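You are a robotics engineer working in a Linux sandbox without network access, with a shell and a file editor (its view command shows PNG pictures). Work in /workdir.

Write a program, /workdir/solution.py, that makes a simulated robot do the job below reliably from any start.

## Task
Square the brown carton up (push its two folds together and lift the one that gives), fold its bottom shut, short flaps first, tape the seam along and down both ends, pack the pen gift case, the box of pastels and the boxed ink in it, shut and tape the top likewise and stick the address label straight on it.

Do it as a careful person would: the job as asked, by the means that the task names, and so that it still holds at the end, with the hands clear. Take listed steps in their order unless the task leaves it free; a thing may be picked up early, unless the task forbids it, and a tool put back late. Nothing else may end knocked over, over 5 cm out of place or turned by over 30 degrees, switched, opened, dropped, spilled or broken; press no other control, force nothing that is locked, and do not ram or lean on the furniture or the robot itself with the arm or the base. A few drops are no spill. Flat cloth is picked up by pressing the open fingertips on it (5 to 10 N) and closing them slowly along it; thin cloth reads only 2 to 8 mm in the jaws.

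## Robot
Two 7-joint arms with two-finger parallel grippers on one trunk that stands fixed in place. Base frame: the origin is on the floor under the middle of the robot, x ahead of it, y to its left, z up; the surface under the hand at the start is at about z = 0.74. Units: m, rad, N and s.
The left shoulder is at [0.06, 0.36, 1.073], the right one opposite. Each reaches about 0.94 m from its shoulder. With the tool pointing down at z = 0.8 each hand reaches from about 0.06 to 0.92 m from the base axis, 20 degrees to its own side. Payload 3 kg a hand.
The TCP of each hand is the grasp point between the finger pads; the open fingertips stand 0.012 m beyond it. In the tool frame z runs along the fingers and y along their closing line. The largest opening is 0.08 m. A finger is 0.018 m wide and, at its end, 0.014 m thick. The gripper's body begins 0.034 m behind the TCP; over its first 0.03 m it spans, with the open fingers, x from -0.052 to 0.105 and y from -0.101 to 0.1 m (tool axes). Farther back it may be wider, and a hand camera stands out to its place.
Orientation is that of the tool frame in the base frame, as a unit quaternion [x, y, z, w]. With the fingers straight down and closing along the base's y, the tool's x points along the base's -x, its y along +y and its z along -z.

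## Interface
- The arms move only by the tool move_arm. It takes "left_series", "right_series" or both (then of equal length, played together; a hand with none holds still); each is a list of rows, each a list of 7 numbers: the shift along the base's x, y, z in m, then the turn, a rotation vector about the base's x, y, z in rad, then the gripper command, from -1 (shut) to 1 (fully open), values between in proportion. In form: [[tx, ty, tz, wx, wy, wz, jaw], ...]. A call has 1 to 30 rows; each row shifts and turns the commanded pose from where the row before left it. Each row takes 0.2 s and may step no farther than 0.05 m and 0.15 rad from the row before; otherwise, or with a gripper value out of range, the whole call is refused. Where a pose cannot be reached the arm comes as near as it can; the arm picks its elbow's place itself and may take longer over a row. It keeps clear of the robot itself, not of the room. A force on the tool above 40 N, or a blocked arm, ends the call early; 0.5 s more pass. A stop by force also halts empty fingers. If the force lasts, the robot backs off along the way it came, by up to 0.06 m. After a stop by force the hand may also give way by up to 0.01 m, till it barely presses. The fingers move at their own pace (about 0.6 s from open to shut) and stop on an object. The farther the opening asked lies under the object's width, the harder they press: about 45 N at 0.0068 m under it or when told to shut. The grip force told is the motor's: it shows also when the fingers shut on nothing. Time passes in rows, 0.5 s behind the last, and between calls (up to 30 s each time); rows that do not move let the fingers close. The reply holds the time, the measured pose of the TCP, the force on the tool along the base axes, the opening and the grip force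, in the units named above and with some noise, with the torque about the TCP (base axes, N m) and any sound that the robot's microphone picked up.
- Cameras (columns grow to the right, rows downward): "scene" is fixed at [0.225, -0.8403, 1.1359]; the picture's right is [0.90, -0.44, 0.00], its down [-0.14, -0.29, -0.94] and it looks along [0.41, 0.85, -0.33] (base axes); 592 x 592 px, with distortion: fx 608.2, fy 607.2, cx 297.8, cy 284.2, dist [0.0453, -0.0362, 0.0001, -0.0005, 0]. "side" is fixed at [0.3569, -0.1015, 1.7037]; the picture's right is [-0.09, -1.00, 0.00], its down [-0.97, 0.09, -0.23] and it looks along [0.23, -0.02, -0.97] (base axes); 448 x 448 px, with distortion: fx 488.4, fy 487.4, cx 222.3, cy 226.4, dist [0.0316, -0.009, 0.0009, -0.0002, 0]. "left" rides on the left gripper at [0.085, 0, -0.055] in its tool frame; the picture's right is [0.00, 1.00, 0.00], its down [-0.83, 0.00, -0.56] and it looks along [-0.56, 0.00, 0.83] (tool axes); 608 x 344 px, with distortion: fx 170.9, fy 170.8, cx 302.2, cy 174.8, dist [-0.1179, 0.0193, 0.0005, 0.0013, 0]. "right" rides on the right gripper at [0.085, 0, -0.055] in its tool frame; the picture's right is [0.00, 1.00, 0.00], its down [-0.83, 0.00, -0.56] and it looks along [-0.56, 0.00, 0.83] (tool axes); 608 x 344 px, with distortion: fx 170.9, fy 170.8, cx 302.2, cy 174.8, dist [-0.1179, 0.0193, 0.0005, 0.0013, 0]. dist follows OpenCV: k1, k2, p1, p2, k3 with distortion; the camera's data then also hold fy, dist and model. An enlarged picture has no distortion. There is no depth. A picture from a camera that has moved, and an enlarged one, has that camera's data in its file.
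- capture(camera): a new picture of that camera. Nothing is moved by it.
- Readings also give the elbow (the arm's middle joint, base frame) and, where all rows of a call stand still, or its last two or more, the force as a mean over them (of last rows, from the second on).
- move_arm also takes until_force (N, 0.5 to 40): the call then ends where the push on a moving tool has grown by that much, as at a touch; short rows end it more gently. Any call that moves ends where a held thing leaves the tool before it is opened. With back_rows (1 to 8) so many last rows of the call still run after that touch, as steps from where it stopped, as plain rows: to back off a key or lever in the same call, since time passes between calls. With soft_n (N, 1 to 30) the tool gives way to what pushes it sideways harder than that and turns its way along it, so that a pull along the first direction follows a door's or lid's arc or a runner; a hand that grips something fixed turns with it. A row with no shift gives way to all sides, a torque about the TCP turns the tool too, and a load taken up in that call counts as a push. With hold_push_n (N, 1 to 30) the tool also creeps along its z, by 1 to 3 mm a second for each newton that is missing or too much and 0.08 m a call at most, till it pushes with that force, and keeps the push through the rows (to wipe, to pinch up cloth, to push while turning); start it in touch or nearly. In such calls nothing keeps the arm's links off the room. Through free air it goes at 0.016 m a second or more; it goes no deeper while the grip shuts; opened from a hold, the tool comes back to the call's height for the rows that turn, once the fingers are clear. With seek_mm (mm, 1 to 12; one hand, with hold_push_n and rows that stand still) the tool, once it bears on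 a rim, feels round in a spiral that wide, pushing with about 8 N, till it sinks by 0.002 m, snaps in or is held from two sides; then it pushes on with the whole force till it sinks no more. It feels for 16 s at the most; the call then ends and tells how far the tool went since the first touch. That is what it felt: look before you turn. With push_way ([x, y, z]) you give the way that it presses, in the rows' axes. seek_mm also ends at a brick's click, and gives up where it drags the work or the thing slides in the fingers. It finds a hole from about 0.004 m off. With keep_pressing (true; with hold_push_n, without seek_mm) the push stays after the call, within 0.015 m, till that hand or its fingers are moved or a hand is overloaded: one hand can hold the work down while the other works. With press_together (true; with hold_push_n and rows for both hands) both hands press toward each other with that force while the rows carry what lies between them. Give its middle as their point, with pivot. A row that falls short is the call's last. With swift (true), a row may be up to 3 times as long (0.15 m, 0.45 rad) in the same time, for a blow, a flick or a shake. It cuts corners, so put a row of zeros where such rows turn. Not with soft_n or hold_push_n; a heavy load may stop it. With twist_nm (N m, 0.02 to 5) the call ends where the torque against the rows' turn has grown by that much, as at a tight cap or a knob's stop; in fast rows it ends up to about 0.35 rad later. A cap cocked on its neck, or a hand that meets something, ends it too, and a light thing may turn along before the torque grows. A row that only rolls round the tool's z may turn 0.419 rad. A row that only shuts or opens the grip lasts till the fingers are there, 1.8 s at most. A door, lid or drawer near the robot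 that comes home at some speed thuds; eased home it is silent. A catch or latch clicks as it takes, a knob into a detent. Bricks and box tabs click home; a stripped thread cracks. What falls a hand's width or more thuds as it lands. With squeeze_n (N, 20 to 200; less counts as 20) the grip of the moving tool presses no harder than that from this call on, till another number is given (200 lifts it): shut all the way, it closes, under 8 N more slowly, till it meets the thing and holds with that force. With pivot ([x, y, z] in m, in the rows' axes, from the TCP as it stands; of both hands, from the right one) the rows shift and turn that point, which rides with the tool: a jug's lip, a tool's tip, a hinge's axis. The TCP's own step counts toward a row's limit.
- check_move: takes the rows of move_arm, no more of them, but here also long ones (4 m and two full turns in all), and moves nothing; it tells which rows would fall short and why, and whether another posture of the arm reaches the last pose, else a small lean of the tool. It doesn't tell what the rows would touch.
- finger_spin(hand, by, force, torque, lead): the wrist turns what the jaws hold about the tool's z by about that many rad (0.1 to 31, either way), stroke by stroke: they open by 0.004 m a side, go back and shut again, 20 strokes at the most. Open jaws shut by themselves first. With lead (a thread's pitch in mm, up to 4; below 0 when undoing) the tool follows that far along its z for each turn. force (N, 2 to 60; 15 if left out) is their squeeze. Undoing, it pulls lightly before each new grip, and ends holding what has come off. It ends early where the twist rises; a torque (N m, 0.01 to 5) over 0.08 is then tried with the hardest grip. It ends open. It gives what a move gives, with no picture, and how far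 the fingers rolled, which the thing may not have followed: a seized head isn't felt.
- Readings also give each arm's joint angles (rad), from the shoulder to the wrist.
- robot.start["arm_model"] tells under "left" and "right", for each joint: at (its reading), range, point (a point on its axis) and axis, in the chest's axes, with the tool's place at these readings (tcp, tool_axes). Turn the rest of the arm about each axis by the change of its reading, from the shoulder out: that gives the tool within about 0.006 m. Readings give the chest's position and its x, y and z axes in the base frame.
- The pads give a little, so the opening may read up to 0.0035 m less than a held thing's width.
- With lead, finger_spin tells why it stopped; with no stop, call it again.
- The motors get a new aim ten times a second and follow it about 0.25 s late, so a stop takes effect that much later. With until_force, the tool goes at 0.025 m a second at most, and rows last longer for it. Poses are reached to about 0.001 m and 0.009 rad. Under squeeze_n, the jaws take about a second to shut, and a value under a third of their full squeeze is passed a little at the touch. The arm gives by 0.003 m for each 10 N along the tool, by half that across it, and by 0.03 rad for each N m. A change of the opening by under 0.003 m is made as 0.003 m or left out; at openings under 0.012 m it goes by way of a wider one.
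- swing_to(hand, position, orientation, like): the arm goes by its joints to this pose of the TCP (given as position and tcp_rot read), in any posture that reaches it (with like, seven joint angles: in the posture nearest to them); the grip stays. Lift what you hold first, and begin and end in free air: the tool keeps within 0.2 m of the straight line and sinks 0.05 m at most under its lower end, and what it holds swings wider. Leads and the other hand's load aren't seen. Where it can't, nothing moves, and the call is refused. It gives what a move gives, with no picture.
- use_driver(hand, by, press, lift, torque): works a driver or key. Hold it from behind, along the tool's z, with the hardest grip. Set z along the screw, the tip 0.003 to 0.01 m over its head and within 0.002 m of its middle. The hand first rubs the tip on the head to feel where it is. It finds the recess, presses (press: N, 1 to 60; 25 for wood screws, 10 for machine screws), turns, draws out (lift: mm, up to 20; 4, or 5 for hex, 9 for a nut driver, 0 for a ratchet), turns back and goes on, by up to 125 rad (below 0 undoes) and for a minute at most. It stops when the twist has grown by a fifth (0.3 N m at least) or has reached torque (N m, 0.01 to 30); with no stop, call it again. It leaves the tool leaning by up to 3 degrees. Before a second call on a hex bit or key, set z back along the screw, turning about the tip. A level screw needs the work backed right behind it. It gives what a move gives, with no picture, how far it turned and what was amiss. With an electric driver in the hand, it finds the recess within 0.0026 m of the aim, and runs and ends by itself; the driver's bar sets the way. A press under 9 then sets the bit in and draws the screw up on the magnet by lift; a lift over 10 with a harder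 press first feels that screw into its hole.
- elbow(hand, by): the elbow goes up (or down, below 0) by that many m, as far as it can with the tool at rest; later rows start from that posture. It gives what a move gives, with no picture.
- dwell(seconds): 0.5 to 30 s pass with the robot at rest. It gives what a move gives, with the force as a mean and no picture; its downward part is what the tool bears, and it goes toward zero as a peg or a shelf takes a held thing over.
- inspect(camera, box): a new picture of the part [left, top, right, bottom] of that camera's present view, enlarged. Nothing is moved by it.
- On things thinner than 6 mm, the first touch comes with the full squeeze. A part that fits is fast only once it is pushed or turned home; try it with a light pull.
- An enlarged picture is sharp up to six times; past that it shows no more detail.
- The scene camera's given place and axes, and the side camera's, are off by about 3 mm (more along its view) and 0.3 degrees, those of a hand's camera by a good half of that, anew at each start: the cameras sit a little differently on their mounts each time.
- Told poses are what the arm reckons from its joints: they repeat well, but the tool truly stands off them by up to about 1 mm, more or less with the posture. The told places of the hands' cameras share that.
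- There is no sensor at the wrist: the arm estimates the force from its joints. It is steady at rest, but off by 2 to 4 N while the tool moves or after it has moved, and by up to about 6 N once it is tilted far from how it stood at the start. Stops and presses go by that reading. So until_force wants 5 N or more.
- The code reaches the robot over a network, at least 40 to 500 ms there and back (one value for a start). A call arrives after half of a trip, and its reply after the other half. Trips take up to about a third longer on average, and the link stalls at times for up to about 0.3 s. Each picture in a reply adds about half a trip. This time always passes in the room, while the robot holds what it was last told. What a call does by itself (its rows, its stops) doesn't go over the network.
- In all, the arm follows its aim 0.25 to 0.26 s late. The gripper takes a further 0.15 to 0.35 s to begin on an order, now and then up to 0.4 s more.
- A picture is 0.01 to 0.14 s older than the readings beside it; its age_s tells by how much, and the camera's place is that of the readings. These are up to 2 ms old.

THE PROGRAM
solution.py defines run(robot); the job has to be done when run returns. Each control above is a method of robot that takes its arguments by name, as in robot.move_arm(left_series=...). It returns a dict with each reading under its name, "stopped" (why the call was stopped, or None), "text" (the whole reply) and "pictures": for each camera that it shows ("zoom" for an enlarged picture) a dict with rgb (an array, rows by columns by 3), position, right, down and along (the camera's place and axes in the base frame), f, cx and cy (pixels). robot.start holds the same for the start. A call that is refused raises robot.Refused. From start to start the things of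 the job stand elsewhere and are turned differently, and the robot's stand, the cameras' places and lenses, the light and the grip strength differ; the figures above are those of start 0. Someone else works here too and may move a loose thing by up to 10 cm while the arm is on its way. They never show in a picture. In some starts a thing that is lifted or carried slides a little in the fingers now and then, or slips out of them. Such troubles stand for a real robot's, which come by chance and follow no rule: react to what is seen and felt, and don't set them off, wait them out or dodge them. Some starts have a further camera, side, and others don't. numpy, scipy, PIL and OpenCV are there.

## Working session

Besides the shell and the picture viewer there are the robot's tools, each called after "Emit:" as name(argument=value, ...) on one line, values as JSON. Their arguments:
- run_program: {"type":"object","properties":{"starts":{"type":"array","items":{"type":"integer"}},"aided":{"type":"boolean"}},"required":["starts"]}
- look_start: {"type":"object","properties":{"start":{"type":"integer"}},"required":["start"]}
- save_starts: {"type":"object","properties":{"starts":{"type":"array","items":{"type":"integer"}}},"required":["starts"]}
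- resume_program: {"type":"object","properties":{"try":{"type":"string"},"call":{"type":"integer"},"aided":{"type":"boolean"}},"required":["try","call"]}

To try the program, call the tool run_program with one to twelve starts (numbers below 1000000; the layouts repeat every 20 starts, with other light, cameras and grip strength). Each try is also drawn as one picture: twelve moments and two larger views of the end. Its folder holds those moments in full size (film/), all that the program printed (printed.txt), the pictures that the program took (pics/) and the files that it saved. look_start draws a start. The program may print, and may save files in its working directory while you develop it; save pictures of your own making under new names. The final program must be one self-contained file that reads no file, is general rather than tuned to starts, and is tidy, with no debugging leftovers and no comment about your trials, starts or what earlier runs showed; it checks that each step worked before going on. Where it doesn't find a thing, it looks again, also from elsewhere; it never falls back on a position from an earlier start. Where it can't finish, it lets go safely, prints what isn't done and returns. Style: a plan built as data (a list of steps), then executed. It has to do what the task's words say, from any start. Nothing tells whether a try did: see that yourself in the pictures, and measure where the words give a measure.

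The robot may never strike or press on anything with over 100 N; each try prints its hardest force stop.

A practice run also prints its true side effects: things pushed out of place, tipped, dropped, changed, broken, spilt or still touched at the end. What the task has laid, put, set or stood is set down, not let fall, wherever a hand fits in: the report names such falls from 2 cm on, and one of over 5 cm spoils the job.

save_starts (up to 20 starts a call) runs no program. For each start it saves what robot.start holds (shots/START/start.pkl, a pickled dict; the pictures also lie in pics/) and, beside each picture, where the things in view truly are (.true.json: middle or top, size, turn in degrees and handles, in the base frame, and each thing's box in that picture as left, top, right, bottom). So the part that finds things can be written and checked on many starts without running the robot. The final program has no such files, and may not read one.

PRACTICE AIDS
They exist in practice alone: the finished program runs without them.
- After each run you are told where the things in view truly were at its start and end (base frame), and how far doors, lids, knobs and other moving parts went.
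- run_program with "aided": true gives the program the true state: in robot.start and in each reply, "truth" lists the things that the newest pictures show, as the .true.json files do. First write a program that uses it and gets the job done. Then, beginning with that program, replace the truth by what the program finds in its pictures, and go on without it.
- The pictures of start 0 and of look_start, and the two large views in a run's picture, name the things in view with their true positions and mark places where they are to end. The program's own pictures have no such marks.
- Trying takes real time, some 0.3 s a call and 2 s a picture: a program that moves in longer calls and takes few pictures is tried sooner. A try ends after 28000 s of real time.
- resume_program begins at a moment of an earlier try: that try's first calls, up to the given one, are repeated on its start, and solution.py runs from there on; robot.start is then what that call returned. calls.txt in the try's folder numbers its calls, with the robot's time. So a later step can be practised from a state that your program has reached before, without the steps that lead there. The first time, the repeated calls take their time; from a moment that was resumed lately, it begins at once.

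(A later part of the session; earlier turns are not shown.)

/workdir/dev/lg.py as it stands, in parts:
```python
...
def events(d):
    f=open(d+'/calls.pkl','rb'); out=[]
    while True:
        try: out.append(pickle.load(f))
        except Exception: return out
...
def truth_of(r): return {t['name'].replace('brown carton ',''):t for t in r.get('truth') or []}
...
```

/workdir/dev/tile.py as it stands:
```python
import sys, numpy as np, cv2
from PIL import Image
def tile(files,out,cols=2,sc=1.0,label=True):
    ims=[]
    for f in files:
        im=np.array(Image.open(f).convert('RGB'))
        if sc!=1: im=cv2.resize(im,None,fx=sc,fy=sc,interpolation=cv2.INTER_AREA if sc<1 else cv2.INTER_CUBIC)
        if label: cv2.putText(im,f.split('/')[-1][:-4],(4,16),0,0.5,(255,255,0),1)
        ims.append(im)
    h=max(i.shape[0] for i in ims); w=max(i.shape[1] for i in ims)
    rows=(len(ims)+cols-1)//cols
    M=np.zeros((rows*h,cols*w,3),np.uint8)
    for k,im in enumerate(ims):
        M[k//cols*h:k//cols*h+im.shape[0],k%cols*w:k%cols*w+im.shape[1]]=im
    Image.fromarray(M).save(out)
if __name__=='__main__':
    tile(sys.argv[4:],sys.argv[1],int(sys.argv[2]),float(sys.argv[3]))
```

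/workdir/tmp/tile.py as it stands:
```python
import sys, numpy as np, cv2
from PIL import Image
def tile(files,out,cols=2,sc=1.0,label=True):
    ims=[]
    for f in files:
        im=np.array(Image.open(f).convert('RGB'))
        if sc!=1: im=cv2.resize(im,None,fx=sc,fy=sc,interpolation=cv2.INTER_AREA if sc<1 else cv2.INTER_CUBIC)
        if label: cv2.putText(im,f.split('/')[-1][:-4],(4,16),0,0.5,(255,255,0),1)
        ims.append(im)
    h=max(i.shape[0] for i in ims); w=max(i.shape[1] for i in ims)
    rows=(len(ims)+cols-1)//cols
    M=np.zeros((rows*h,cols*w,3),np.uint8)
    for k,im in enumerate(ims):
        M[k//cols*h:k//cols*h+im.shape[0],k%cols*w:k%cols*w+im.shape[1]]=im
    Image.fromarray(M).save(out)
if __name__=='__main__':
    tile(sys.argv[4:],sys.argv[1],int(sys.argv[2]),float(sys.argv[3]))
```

Emit:
resume_program(try="095_start15", call=52, aided=true)

```text
start 15: the program ran to its end; ended at 477 s after 155 calls; force stops 0; side effects: none; picture: runs/097_start15/film.png
truly, at the start (base frame, m): brown carton middle [0.477, -0.254, 0.742], turned -92.0 degrees; pen gift case middle [0.391, 0.054, 0.753], turned -81.0 degrees; brown carton inside top [0.435, -0.253, 0.813], turned -92.0 degrees; box of pastels middle [0.493, 0.088, 0.752], turned -50.0 degrees; boxed ink middle [0.499, -0.033, 0.766], turned 167.0 degrees; address label middle [0.676, 0.021, 0.815], turned -76.0 degrees; brown carton back top flap middle [0.555, -0.398, 0.751], turned to 0.0 degrees (shut 90.0, open 0.0); brown carton right top flap middle [0.55, -0.432, 0.744], turned to -0.0 degrees (shut 90.0, open 0.0); brown carton back wall middle [0.471, -0.394, 0.751], turned to 178.0 degrees (shut 90.0, open 0.0); brown carton right wall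 middle [0.47, -0.429, 0.744], turned to 2.0 degrees (shut 90.0, open 0.0); blue tape gun middle [0.609, -0.6, 0.769], turned 2.0 degrees; label feeder middle [0.702, 0.027, 0.777], turned -76.0 degrees; brown carton back bottom flap middle [0.388, -0.391, 0.751], turned to 0.0 degrees (shut 90.0, open 0.0); brown carton right bottom flap middle [0.39, -0.426, 0.744], turned to -0.0 degrees (shut 90.0, open 0.0); brown carton front top flap middle [0.561, -0.258, 0.742], turned to 0.0 degrees (shut 90.0, open 0.0); carton leaflet middle [0.791, -0.285, 0.873], turned -90.0 degrees
truly, at the end (base frame, m): brown carton middle [0.424, -0.18, 0.859], turned -145.0 degrees; pen gift case middle [0.391, 0.054, 0.753], turned -81.0 degrees; brown carton inside top [0.465, -0.239, 0.901], turned -145.0 degrees; box of pastels middle [0.494, 0.106, 0.752], turned -52.0 degrees; boxed ink middle [0.519, -0.013, 0.766], turned 167.0 degrees; address label middle [0.676, 0.021, 0.815], turned -76.0 degrees; brown carton right bottom flap middle [0.408, -0.279, 0.903], turned to 91.0 degrees (shut 90.0, open 0.0); brown carton front bottom flap middle [0.445, -0.21, 0.907], turned to 90.4 degrees (shut 90.0, open 0.0); brown carton back bottom flap middle [0.488, -0.268, 0.907], turned to 90.4 degrees (shut 90.0, open 0.0); brown carton right wall middle [0.379, -0.301, 0.859], turned to 90.5 degrees (shut 90.0, open 0.0); brown carton left bottom flap middle [0.524, -0.198, 0.903], turned to 90.7 degrees (shut 90.0, open 0.0); brown carton back wall middle [0.508, -0.297, 0.859], turned to 89.5 degrees (shut 90.0, open 0.0); brown carton left wall middle [0.553, -0.177, 0.859], turned to 90.5 degrees (shut 90.0, open 0.0); brown carton right top flap middle [0.379, -0.3,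 0.779], turned to -0.0 degrees (shut 90.0, open 0.0); brown carton front top flap middle [0.424, -0.181, 0.775], turned to 0.4 degrees (shut 90.0, open 0.0); brown carton back top flap middle [0.508, -0.296, 0.775], turned to 1.5 degrees (shut 90.0, open 0.0)
truly, parts that move: brown carton back top flap turns from 90 (shut) to 0 (open) degrees: 0 at the start, 0 to 3.2 on the way, 1.5 at the end; brown carton right top flap turns from 90 (shut) to 0 (open) degrees: -0 at the start, -0 to -0 on the way, -0 at the end; brown carton back wall turns from 90 (shut) to 0 (open) degrees: 178 at the start, 45 to 178 on the way, 89.5 at the end; brown carton right wall turns from 90 (shut) to 0 (open) degrees: 2 at the start, 2 to 135 on the way, 90.5 at the end; brown carton back bottom flap turns from 90 (shut) to 0 (open) degrees: 0 at the start, 0 to 90.4 on the way, 90.4 at the end; brown carton right bottom flap turns from 90 (shut) to 0 (open) degrees: -0 at the start, -0 to 162 on the way, 91 at the end; brown carton front top flap turns from 90 (shut) to 0 (open) degrees: 0 at the start, -1.1 to 1 on the way, 0.4 at the end; brown carton left bottom flap turns from 90 (shut) to 0 (open) degrees: 0 at the start, 0 to 157.5 on the way, 90.7 at the end
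tip the carton on its end: it found no way there; nothing moved
stopped
```

```bash
cd /workdir && dev/lg.py 097 80 -t | cut -c1-200 | grep -v "rise:\|travel:"
```

```text
== /workdir/runs/097_start15
80 [161] raise_walls:1232<square_up |L 471,-215,759 F0,9,-6 |R 463,-465,880 F-1,-7,10   RW=92
81 [163] raise_walls:1234<square_up |L 470,-215,759 F0,7,-7 |R 464,-467,877 F-2,-7,22   RW=90
82 [164] raise_walls:1236<square_up |L 470,-198,762 F0,0,-1 |R 464,-466,877 F-2,-2,20   RW=89
83 [169] raise_walls:1237<square_up |L 475,-18,961 F-1,0,-2 |R 464,-465,877 F-2,-1,19
84 [173] raise_walls:1238<square_up |R 466,-382,868 F0,2,3   RW=125
85 [176] raise_walls:1240<square_up |R 466,-364,852 F-1,1,4 STOP row 12 (right hand): F changed by as much as   RW=135
86 [182] raise_walls:1241<square_up dwell
87 [186] raise_walls:1243<square_up |R 463,-464,893 F1,0,4   RW=92
88 [188] raise_walls:1244<square_up |R 463,-464,901 F0,-1,0   RW=91
89 [190] raise_walls:1245<square_up |R 460,-564,981 F0,0,-1
   93 observe True (.466,-.340,269.1) (92.2,(4.8,3.5))
## 93 [196] step (3, 'stand it bottom up')
   93 observe False (.466,-.340,269.1) (92.1,(5.0,3.3))
94 [202] swing:515<turn_between_hands swing_to |L 468,-162,1041 F-2,-1,-3
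95 [205] swing:515<turn_between_hands swing_to |R 464,-518,1040 F2,2,-3
96 [207] turn_between_hands:1261<quarter_turn |L 453,-202,865 F-2,-1,-2 |R 448,-476,865 F-1,1,-3
97 [208] turn_between_hands:1262<quarter_turn |L 453,-207,845 F-1,-2,-1 |R 448,-471,846 F0,1,-2
98 [211] turn_between_hands:1263<quarter_turn |L 454,-219,845 F-1,0,-2 |R 448,-461,845 F0,1,-5 STOP row 8 (right hand): F changed by as much as    RW=90
99 [213] turn_between_hands:1265<quarter_turn |L 452,-219,845 F-2,5,0 |R 448,-461,846 F2,-4,-5
100 [214] turn_between_hands:1266<quarter_turn |L 452,-219,865 F-3,4,-4 |R 449,-461,866 F2,-5,-4
101 [219] turn_between_hands:1267<quarter_turn |L 501,-219,893 F-2,3,-1 |R 496,-461,893 F0,-2,-4   RW=91
102 [221] turn_between_hands:1268<quarter_turn |L 502,-220,875 F1,1,1 |R 496,-461,874 F1,-4,-2   RW=90
103 [223] turn_between_hands:1269<quarter_turn |L 500,-200,873 F0,-2,-3 |R 496,-480,874 F1,2,-4
104 [224] turn_between_hands:1270<quarter_turn |L 500,-185,954 F-1,-2,-4 |R 495,-495,954 F0,2,-5
105 [227] turn_between_hands:1271<quarter_turn |L 468,-161,1040 F0,0,-2 |R 463,-517,1041 F1,3,-4
107 [233] swing:515<travel swing_to |L 469,-121,1080 F-1,2,-2
108 [237] swing:515<travel swing_to |R 463,-557,1080 F-1,1,-1
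   111 observe True (.469,-.340,269.1) (87.4,(-.638,2.4))
## 111 [239] step (4, 'bring it in line')
   111 observe True (.469,-.340,269.1) (87.3,(-.633,2.4))
113 [246] slide:1164<bring_in_line |R 540,-341,1003 F-1,1,0
114 [248] slide:1166<bring_in_line |R 540,-341,958 F1,1,-1
115 [253] slide:1167<bring_in_line |R 540,-341,958 F1,1,-1 o3.4/21  C396,-338,859 y-91 t90 RW=90
116 [259] slide:1173<bring_in_line |R 505,-299,958 F-1,0,-1 o3.4/21  C423,-182,859 y-145 t90 RW=90
117 [261] slide:1175<bring_in_line |R 506,-299,958 F-1,0,-1  C424,-181,859 y-145 t90 RW=90
118 [263] slide:1176<bring_in_line |R 506,-298,1018 F-1,1,-1
   122 observe True (.468,-.240,216.8) (88.9,(-4.6,3.3))
## 122 [269] step (5, "fold the bottom's short flaps")
   122 observe True (.468,-.240,216.8) (88.9,(-4.6,3.3))
124 [278] fold_short_flaps:1300 |L 563,-125,1012 F1,1,-2 |R 330,-299,1015 F-1,0,-2
125 [280] fold_short_flaps:1301 |L 561,-128,964 F0,1,0 |R 332,-297,965 F-1,2,-1
126 [285] fold_short_flaps:1302 |L 538,-145,894 F-1,0,2 |R 354,-281,897 F0,2,4  C424,-181,859 y-145 t90 LBF=123 RBF=127 RW=92
127 [289] fold_short_flaps:1303 |L 551,-136,876 F-2,0,1 |R 342,-290,880 F1,3,2  C424,-181,859 y-145 t90 LBF=156 RBF=161 RW=92
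128 [290] fold_short_flaps:1304 dwell  C424,-181,859 y-145 t90 LBF=158 RBF=162 RW=92
129 [294] fold_short_flaps:1305 |L 537,-146,1032 F-1,0,-2 |R 356,-280,1035 F0,0,-2  C424,-180,859 y-145 t90 LBF=88 RBF=91 RW=91
   133 observe True (.469,-.237,216.4) (89.7,(-.480,1.7))
## 133 [300] step (6, "fold the bottom's long flaps")
   133 observe True (.469,-.237,216.4) (89.5,(-.446,1.7))
135 [306] fold_long_flaps:1313 |L 443,-134,1012 F-1,0,-2 |R 494,-340,1012 F-1,1,-2
136 [309] fold_long_flaps:1314 |L 443,-134,962 F0,0,0 |R 494,-339,963 F-1,1,-2
137 [315] fold_long_flaps:1315 |L 482,-188,923 F-6,7,10 |R 456,-287,923 F2,-5,9  C425,-182,859 y-145 t90 BBF=90 BTF=2 FBF=90 LBF=90 RBF=91 RW=91
138 [324] fold_long_flaps:1316 dwell |L 482,-188,923 F-6,7,10 |R 456,-287,923 F2,-5,9
139 [327] fold_long_flaps:1317 |L 452,-144,1046 F0,1,-2 |R 486,-328,1047 F-1,2,-3  C424,-181,859 y-145 t90 BBF=53 FBF=53 LBF=88 RBF=91 RW=91
   143 observe True (.468,-.236,216.1) (88.7,(54.0,55.0))
## 143 [332] step (7, 'tape the bottom')
   143 observe True (.468,-.236,216.1) (88.7,(54.0,55.6))
   145 find tape gun ((.519,-.681,3.6),None)
147 [340] hover:1131<take_gun |R 580,-677,850 F-2,1,-1  C424,-181,859 y-145 t90 BBF=53
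   148 hover tape gun (.519,-.681,3.7)
149 [342] take_gun:1342<tape |R 580,-677,810 F-1,1,-1  C424,-181,859 y-145 t90
150 [345] take_gun:1343<tape |R 580,-677,770 F0,0,-1
151 [347] take_gun:1344<tape |R 580,-677,770 F-2,0,0 o22.1/42
152 [349] take_gun:1345<tape |R 579,-677,789 F-1,1,-5 o22.1/42
153 [351] take_gun:1346<tape |R 579,-678,869 F0,1,-5 o22.1/42  C424,-181,859 y-145 t90 BBF=53
154 [355] take_gun:1347<tape |R 450,-682,1080 F1,0,-6 o22.1/42  C424,-181,859 y-145 t90 BBF=53 RBF=91 RW=91
156 [364] tape:1387 |R 605,-196,1177 F0,3,-6 o22.1/42
157 [368] tape:1387 |R 629,-116,1023 F0,3,-6 o22.1/42  C424,-181,859 y-145 t90 BBF=53 FBF=53 LBF=88 RBF=91
158 [371] tape:1388 |L 435,-261,976 F1,2,-2 |R 629,-116,1024 F0,3,-6 o22.1/42  C424,-181,859 y-145 t90 BBF=53 FBF=53 LBF=88 RBF=91 RW=91
159 [374] tape:1389 |L 435,-261,924 F-2,1,5 |R 629,-116,1024 F0,3,-6 o22.1/42  C424,-180,859 y-145 t90 BBF=88 FBF=88 LBF=90 RBF=91 RW=90
160 [375] tape:1390 |L 435,-262,922 F0,3,16 |R 629,-116,1024 F-1,3,-6 o22.1/42  C424,-181,859 y-145 t90 BBF=90 BTF=2 FBF=90 LBF=90 RBF=91 RW=90
161 [376] feel:1364<tape |L 436,-262,922 F-1,3,16 |R 623,-120,1024 F0,3,-6 o22.1/42
162 [378] feel:1367<tape |L 436,-262,922 F0,4,17 |R 621,-122,1024 F0,3,-6 o22.1/42
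163 [379] feel:1367<tape |L 436,-262,922 F0,3,16 |R 619,-124,1024 F0,2,-7 o22.1/41
164 [380] feel:1367<tape |L 436,-262,922 F0,3,16 |R 617,-125,1024 F0,3,-7 o22.1/42
165 [381] feel:1367<tape |L 436,-262,922 F0,3,16 |R 615,-126,1024 F0,3,-7 o22.1/42
166 [382] feel:1367<tape |L 436,-262,922 F0,3,16 |R 613,-128,1024 F0,3,-7 o22.1/42
167 [383] feel:1367<tape |L 436,-262,922 F0,4,16 |R 612,-130,1024 F0,3,-6 o22.1/42
168 [384] feel:1367<tape |L 436,-262,922 F0,3,16 |R 610,-131,1024 F-1,3,-7 o22.1/42
169 [385] feel:1367<tape |L 436,-262,922 F0,4,17 |R 607,-132,1024 F1,3,-6 o22.1/42
170 [386] feel:1367<tape |L 436,-262,922 F0,3,16 |R 606,-134,1024 F2,3,-6 o22.1/42
171 [387] feel:1367<tape |L 436,-262,922 F-1,3,17 |R 604,-135,1024 F4,5,-6 o22.1/42
172 [388] feel:1367<tape |L 436,-262,922 F0,3,16 |R 603,-136,1024 F5,6,-6 o22.1/42
   172 feel  -102.5
173 [394] tape:1394 |L 435,-262,922 F0,4,16 |R 588,-146,1099 F0,2,-7 o22.1/42 heard rip, rip
174 [395] feel:1364<tape |L 435,-262,922 F0,3,16 |R 588,-147,1098 F0,1,-7 o22.1/42
175 [396] feel:1367<tape |L 435,-262,922 F0,3,17 |R 588,-147,1096 F0,3,-6 o22.1/42
176 [397] feel:1367<tape |L 435,-262,922 F0,3,16 |R 588,-147,1093 F-1,3,-6 o22.1/42
177 [398] feel:1367<tape |L 435,-262,922 F0,3,16 |R 588,-147,1092 F-1,2,-6 o22.1/42
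178 [399] feel:1367<tape |L 435,-262,922 F0,3,16 |R 588,-147,1089 F-1,2,-6 o22.1/42
179 [400] feel:1367<tape |L 435,-262,922 F0,2,16 |R 588,-146,1089 F0,3,0 o22.1/41
   179 feel  10
180 [402] tape:1396 |L 435,-262,922 F0,3,16 |R 572,-157,1092 F1,3,2 o22.1/42  C424,-181,859 y-145 t90 BBF=90 BTF=2 FBF=90 LBF=91 RBF=91 RW=90
181 [405] tape:1397 |L 347,-139,1000 F-2,1,-2  C424,-180,859 y-145 t90 BBF=90 FBF=90 LBF=91 RBF=91 RW=90
182 [412] tape:1398 |R 391,-290,1095 F2,4,1 o22.1/42 heard rip, rip, rip, rip, rip
183 [416] tape:1398 |R 299,-357,1054 F3,2,-2 o22.1/42 heard rip, rip
184 [420] tape:1401 |L 522,-195,930 F1,1,0  C424,-180,859 y-145 t90 BBF=90 FBF=90 LBF=91 RBF=91
185 [422] tape:1402 |L 524,-197,922 F0,3,19  C425,-182,859 y-145 t90 BBF=90 BTF=3 FBF=90 LBF=91 RBF=91
186 [428] tape:1403 |L 524,-197,922 F0,2,19 |R 246,-395,1013 F3,1,-4 o22.1/42
187 [429] feel:1364<tape |L 524,-197,922 F0,2,19 |R 246,-395,998 F1,2,-5 o22.1/42
188 [431] feel:1367<tape |L 525,-196,922 F1,3,18 |R 249,-392,998 F-5,-1,-6 o22.1/42  C426,-182,860 y-145 t90 BBF=90 BTF=3 FBF=90 LBF=91 RBF=91
189 [432] feel:1367<tape |L 526,-196,922 F2,4,18 |R 250,-391,999 F-7,-2,-5 o22.1/42  C426,-181,860 y-145 t90 BBF=90 BTF=3 FBF=90 LBF=91 RBF=91
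   189 feel  118
190 [434] tape:1405 |L 525,-197,922 F2,2,18 |R 250,-391,969 F-7,-2,-6 o22.1/42  C426,-182,860 y-145 t90 BBF=90 BTF=3 FBF=90 LBF=91 RBF=91
191 [439] tape:1407 |L 524,-197,922 F0,2,19 |R 309,-348,1116 F1,2,-6 o22.1/42 heard snap  C425,-182,859 y-145 t90 BBF=90 BTF=3 FBF=90 LBF=91 RBF=91
192 [443] tape:1409 |L 375,-55,1081 F0,1,-3 |R 310,-348,1115 F0,2,-7 o22.1/42  C424,-180,859 y-145 t90 BBF=90 FBF=90 LBF=91 RBF=91 RW=90
193 [448] tape:1410 |R 569,-308,1181 F0,2,-6 o22.1/42
## 193 [448] step (8, 'lay the gun aside')
194 [453] lay_gun_down:1352 |R 449,-678,1080 F-1,1,-5 o22.1/42
195 [458] lay_gun_down:1353 |R 578,-674,782 F-2,-1,-1 o22.1/42  C424,-180,859 y-145 t90 BBF=90 FBF=90 LBF=91 RBF=91
196 [460] lay_gun_down:1354 |R 578,-674,771 F0,1,-4 o22.1/42 STOP row 6 (right hand): F changed by as much as 
197 [462] lay_gun_down:1355 |R 578,-674,770 F0,0,-1
198 [463] lay_gun_down:1356 |R 578,-674,851 F-1,1,-2  C424,-180,859 y-145 t90 BBF=90 FBF=90 LBF=91 RBF=91 RW=90
   201 find tape gun ((.518,-.678,4.2),None)
## 201 [468] step (9, 'see that the bottom stays shut')
   205 observe True (.467,-.236,216.3) (88.6,(87.4,88.4))
## 205 [474] step (10, 'tip the carton on its end')
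   205 observe False (.467,-.236,216.3) (88.6,(87.4,88.2))
## 205 [474] refused ('swing_to', [('swing', 515), ('turn_between_hands', 1260), ('quarter_turn', 1275)], 'it found no way there; nothing moved')
## 205 [474] trouble ('tip the carton on its end', 'it found no way there; nothing moved')
```

```bash
cd /workdir; ls runs/097_start15/pics/*.png | tail -6; python3 dev/tile.py tmp/v.png 2 1.0 $(ls runs/097_start15/pics/*.png | tail -4); cat dev/arm.py; grep -h "swing\|got" runs/0[4-9]*/log.txt | tail -12
```

```text
runs/097_start15/pics/182_right.png
runs/097_start15/pics/185_right.png
runs/097_start15/pics/244_right.png
runs/097_start15/pics/247_left.png
runs/097_start15/pics/248_right.png
runs/097_start15/pics/250_scene.png
import numpy as np, pickle
from scipy.spatial.transform import Rotation as Rot
def rod(a,t):
    K=np.array([[0,-a[2],a[1]],[a[2],0,-a[0]],[-a[1],a[0],0]]); return np.eye(3)+np.sin(t)*K+(1-np.cos(t))*K@K
class Arm:
    def __init__(s,m,chest):
        s.q0=np.array(m['at']); s.lim=np.array(m['range']); s.pt=np.array(m['point'])+chest; s.ax=np.array(m['axis']); s.ax/=np.linalg.norm(s.ax,axis=1)[:,None]
        s.tcp=np.array(m['tcp'])+chest; s.R0=Rot.from_matrix(np.array(m['tool_axes']).T).as_matrix()
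    def fk(s,q):
        R=np.eye(3); t=np.zeros(3); P=[];A=[]
        for i in range(7):
            P.append(R@s.pt[i]+t); A.append(R@s.ax[i]); Ri=rod(s.ax[i],q[i]-s.q0[i])
            t=R@(s.pt[i]-Ri@s.pt[i])+t; R=R@Ri
        return R@s.tcp+t,R@s.R0,np.array(P),np.array(A)
    def ik(s,p,R,q,n=60,rest=None):
        q=np.array(q,float); mid=s.lim.mean(1); half=(s.lim[:,1]-s.lim[:,0])/2
        for it in range(n):
            x,Rx,P,A=s.fk(q); e=np.r_[p-x,0.3*Rot.from_matrix(R@Rx.T).as_rotvec()]
            J=np.vstack([np.cross(A,x-P).T,0.3*A.T]); Jp=J.T@np.linalg.inv(J@J.T+1e-4*np.eye(6))
            u=(q-mid)/half; g=-0.6*u**7/half
            g[2]-=0.03*q[2]
            dq=Jp@e+(np.eye(7)-Jp@J)@g*(it<n-6); dq*=min(1,0.3/np.abs(dq).max())
            q=np.clip(q+dq,s.lim[:,0],s.lim[:,1])
            if np.abs(dq).max()<2e-3 and np.linalg.norm(e)<1e-3: break
        x,Rx,P,A=s.fk(q); err=np.linalg.norm(np.r_[p-x,0.3*Rot.from_matrix(R@Rx.T).as_rotvec()])
        return q,err,np.minimum(q-s.lim[:,0],s.lim[:,1]-q).min()
    def track(s,q,poses):
        out=[]
        for p,R in poses:
            x,Rx,_,_=s.fk(q); a=Rot.from_matrix(R@Rx.T).as_rotvec(); n=int(max(np.linalg.norm(p-x)/0.06,np.linalg.norm(a)/0.25))+1
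            worst=9
            for k in range(1,n+1):
                q,e,m=s.ik(x+(p-x)*k/n,Rot.from_rotvec(a*k/n).as_matrix()@Rx,q,25 if k<n else 60); worst=min(worst,m)
            out.append((q,e,worst))
        return out
def arms(start=0):
    d=pickle.load(open(f'/workdir/shots/{start}/start.pkl','rb'))
    return {h:Arm(d['arm_model'][h],np.array(d['chest position'])) for h in('left','right')}
def balls(a,q):
    p,R,P,A=a.fk(q); out=[]
    foot=lambda i,x:P[i]+A[i]*((x-P[i])@A[i])
    S=P[1]; E=foot(3,S); W=foot(5,E); J=foot(6,W)
    def seg(u,v,r,n): out.extend([np.r_[u+(v-u)*t,r] for t in np.linspace(0,1,n)])
    seg(S,E,.065,6); seg(E,W,.06,8); seg(W,J,.055,3); seg(J+0.03*-R[:,2],p-0.12*R[:,2],.047,4)
    seg(p-0.07*R[:,2]-0.075*R[:,1],p-0.07*R[:,2]+0.075*R[:,1],.035,5); out.append(np.r_[p+R@[.093,0,-.072],.022]); out.append(np.r_[p,.02])
    return np.array(out)
def gap(b1,b2): return (np.linalg.norm(b1[:,None,:3]-b2[None,:,:3],axis=-1)-b1[:,None,3]-b2[None,:,3]).min()
swing left [0.45 0.15 0.28 2.44 2.66 1.05 1.  ] 0.000 0.21
   got [0.38 0.16 0.35 2.44 2.66 1.05 0.98] None
swing right [-0.07  0.59 -0.26  1.78  1.09  2.14  1.37] 0.000 0.71
   got [-0.08  0.59 -0.26  1.78  1.09  2.13  1.37] None
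swing left [ 0.64  0.25  0.14  1.99  0.17  0.58 -0.52] 0.000 1.04
   got [ 0.64  0.25  0.14  1.99  0.18  0.59 -0.52] None
swing right [-0.13 -0.23  0.13  2.46  0.4   1.09 -2.2 ] 0.000 0.58
   got [-0.08 -0.22  0.09  2.45  0.39  1.09 -2.19] None
swing left [ 0.64  0.25  0.14  1.99  0.17  0.58 -0.52] 0.000 1.04
   got [ 0.63  0.25  0.15  1.99  0.17  0.58 -0.52] None
swing right [-0.13 -0.23  0.13  2.46  0.4   1.09 -2.2 ] 0.000 0.58
   got [-0.08 -0.23  0.09  2.46  0.39  1.09 -2.19] None
```

View /workdir/tmp/v.png

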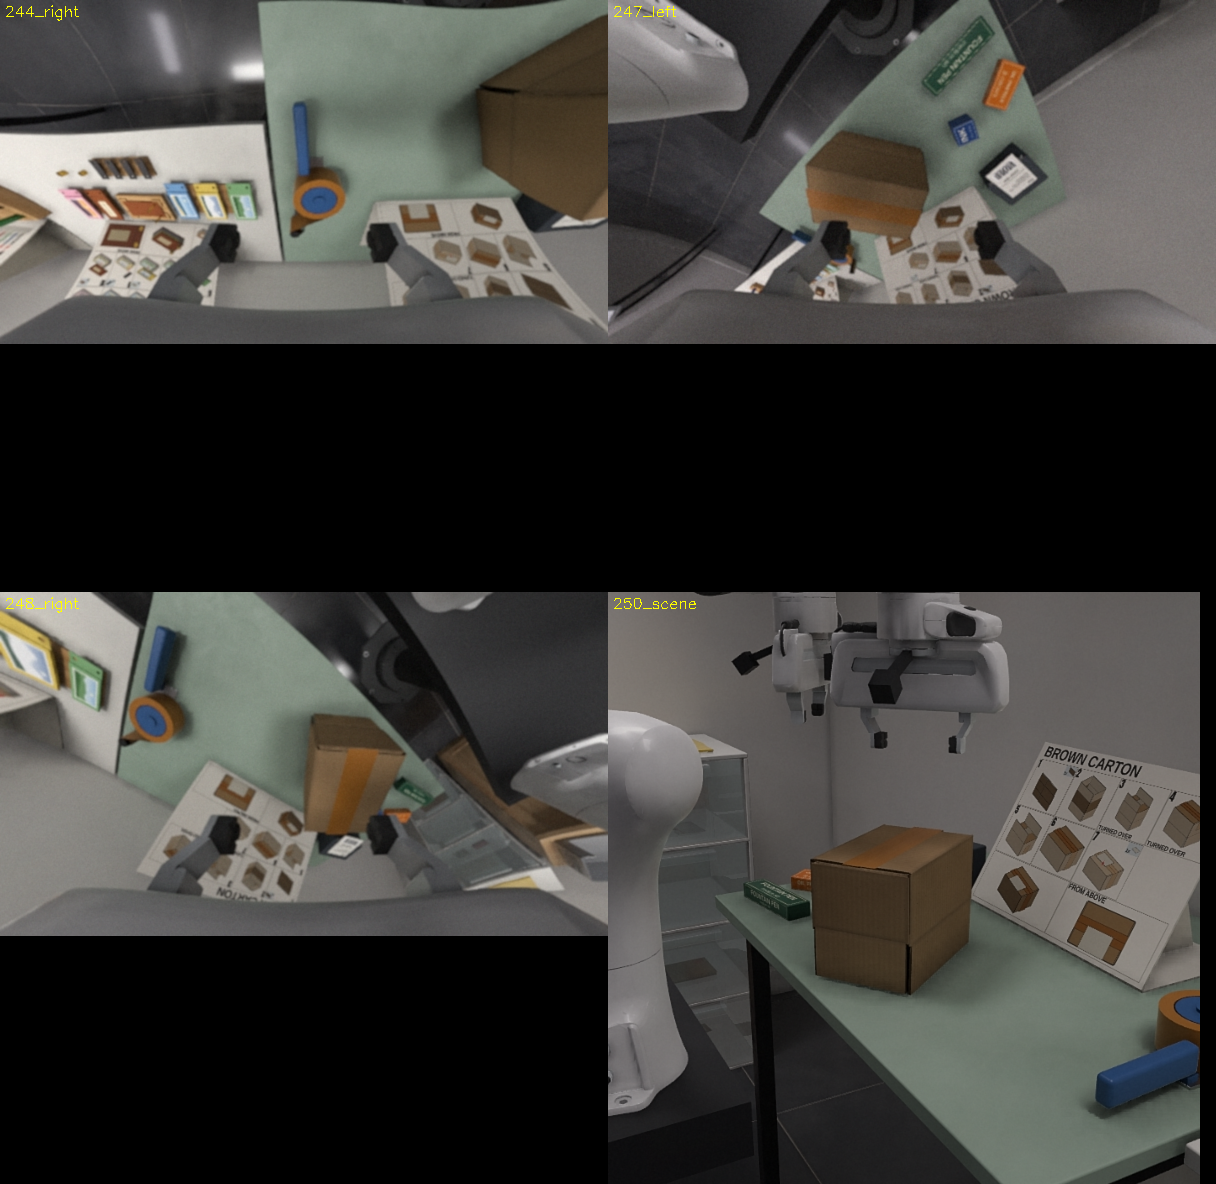

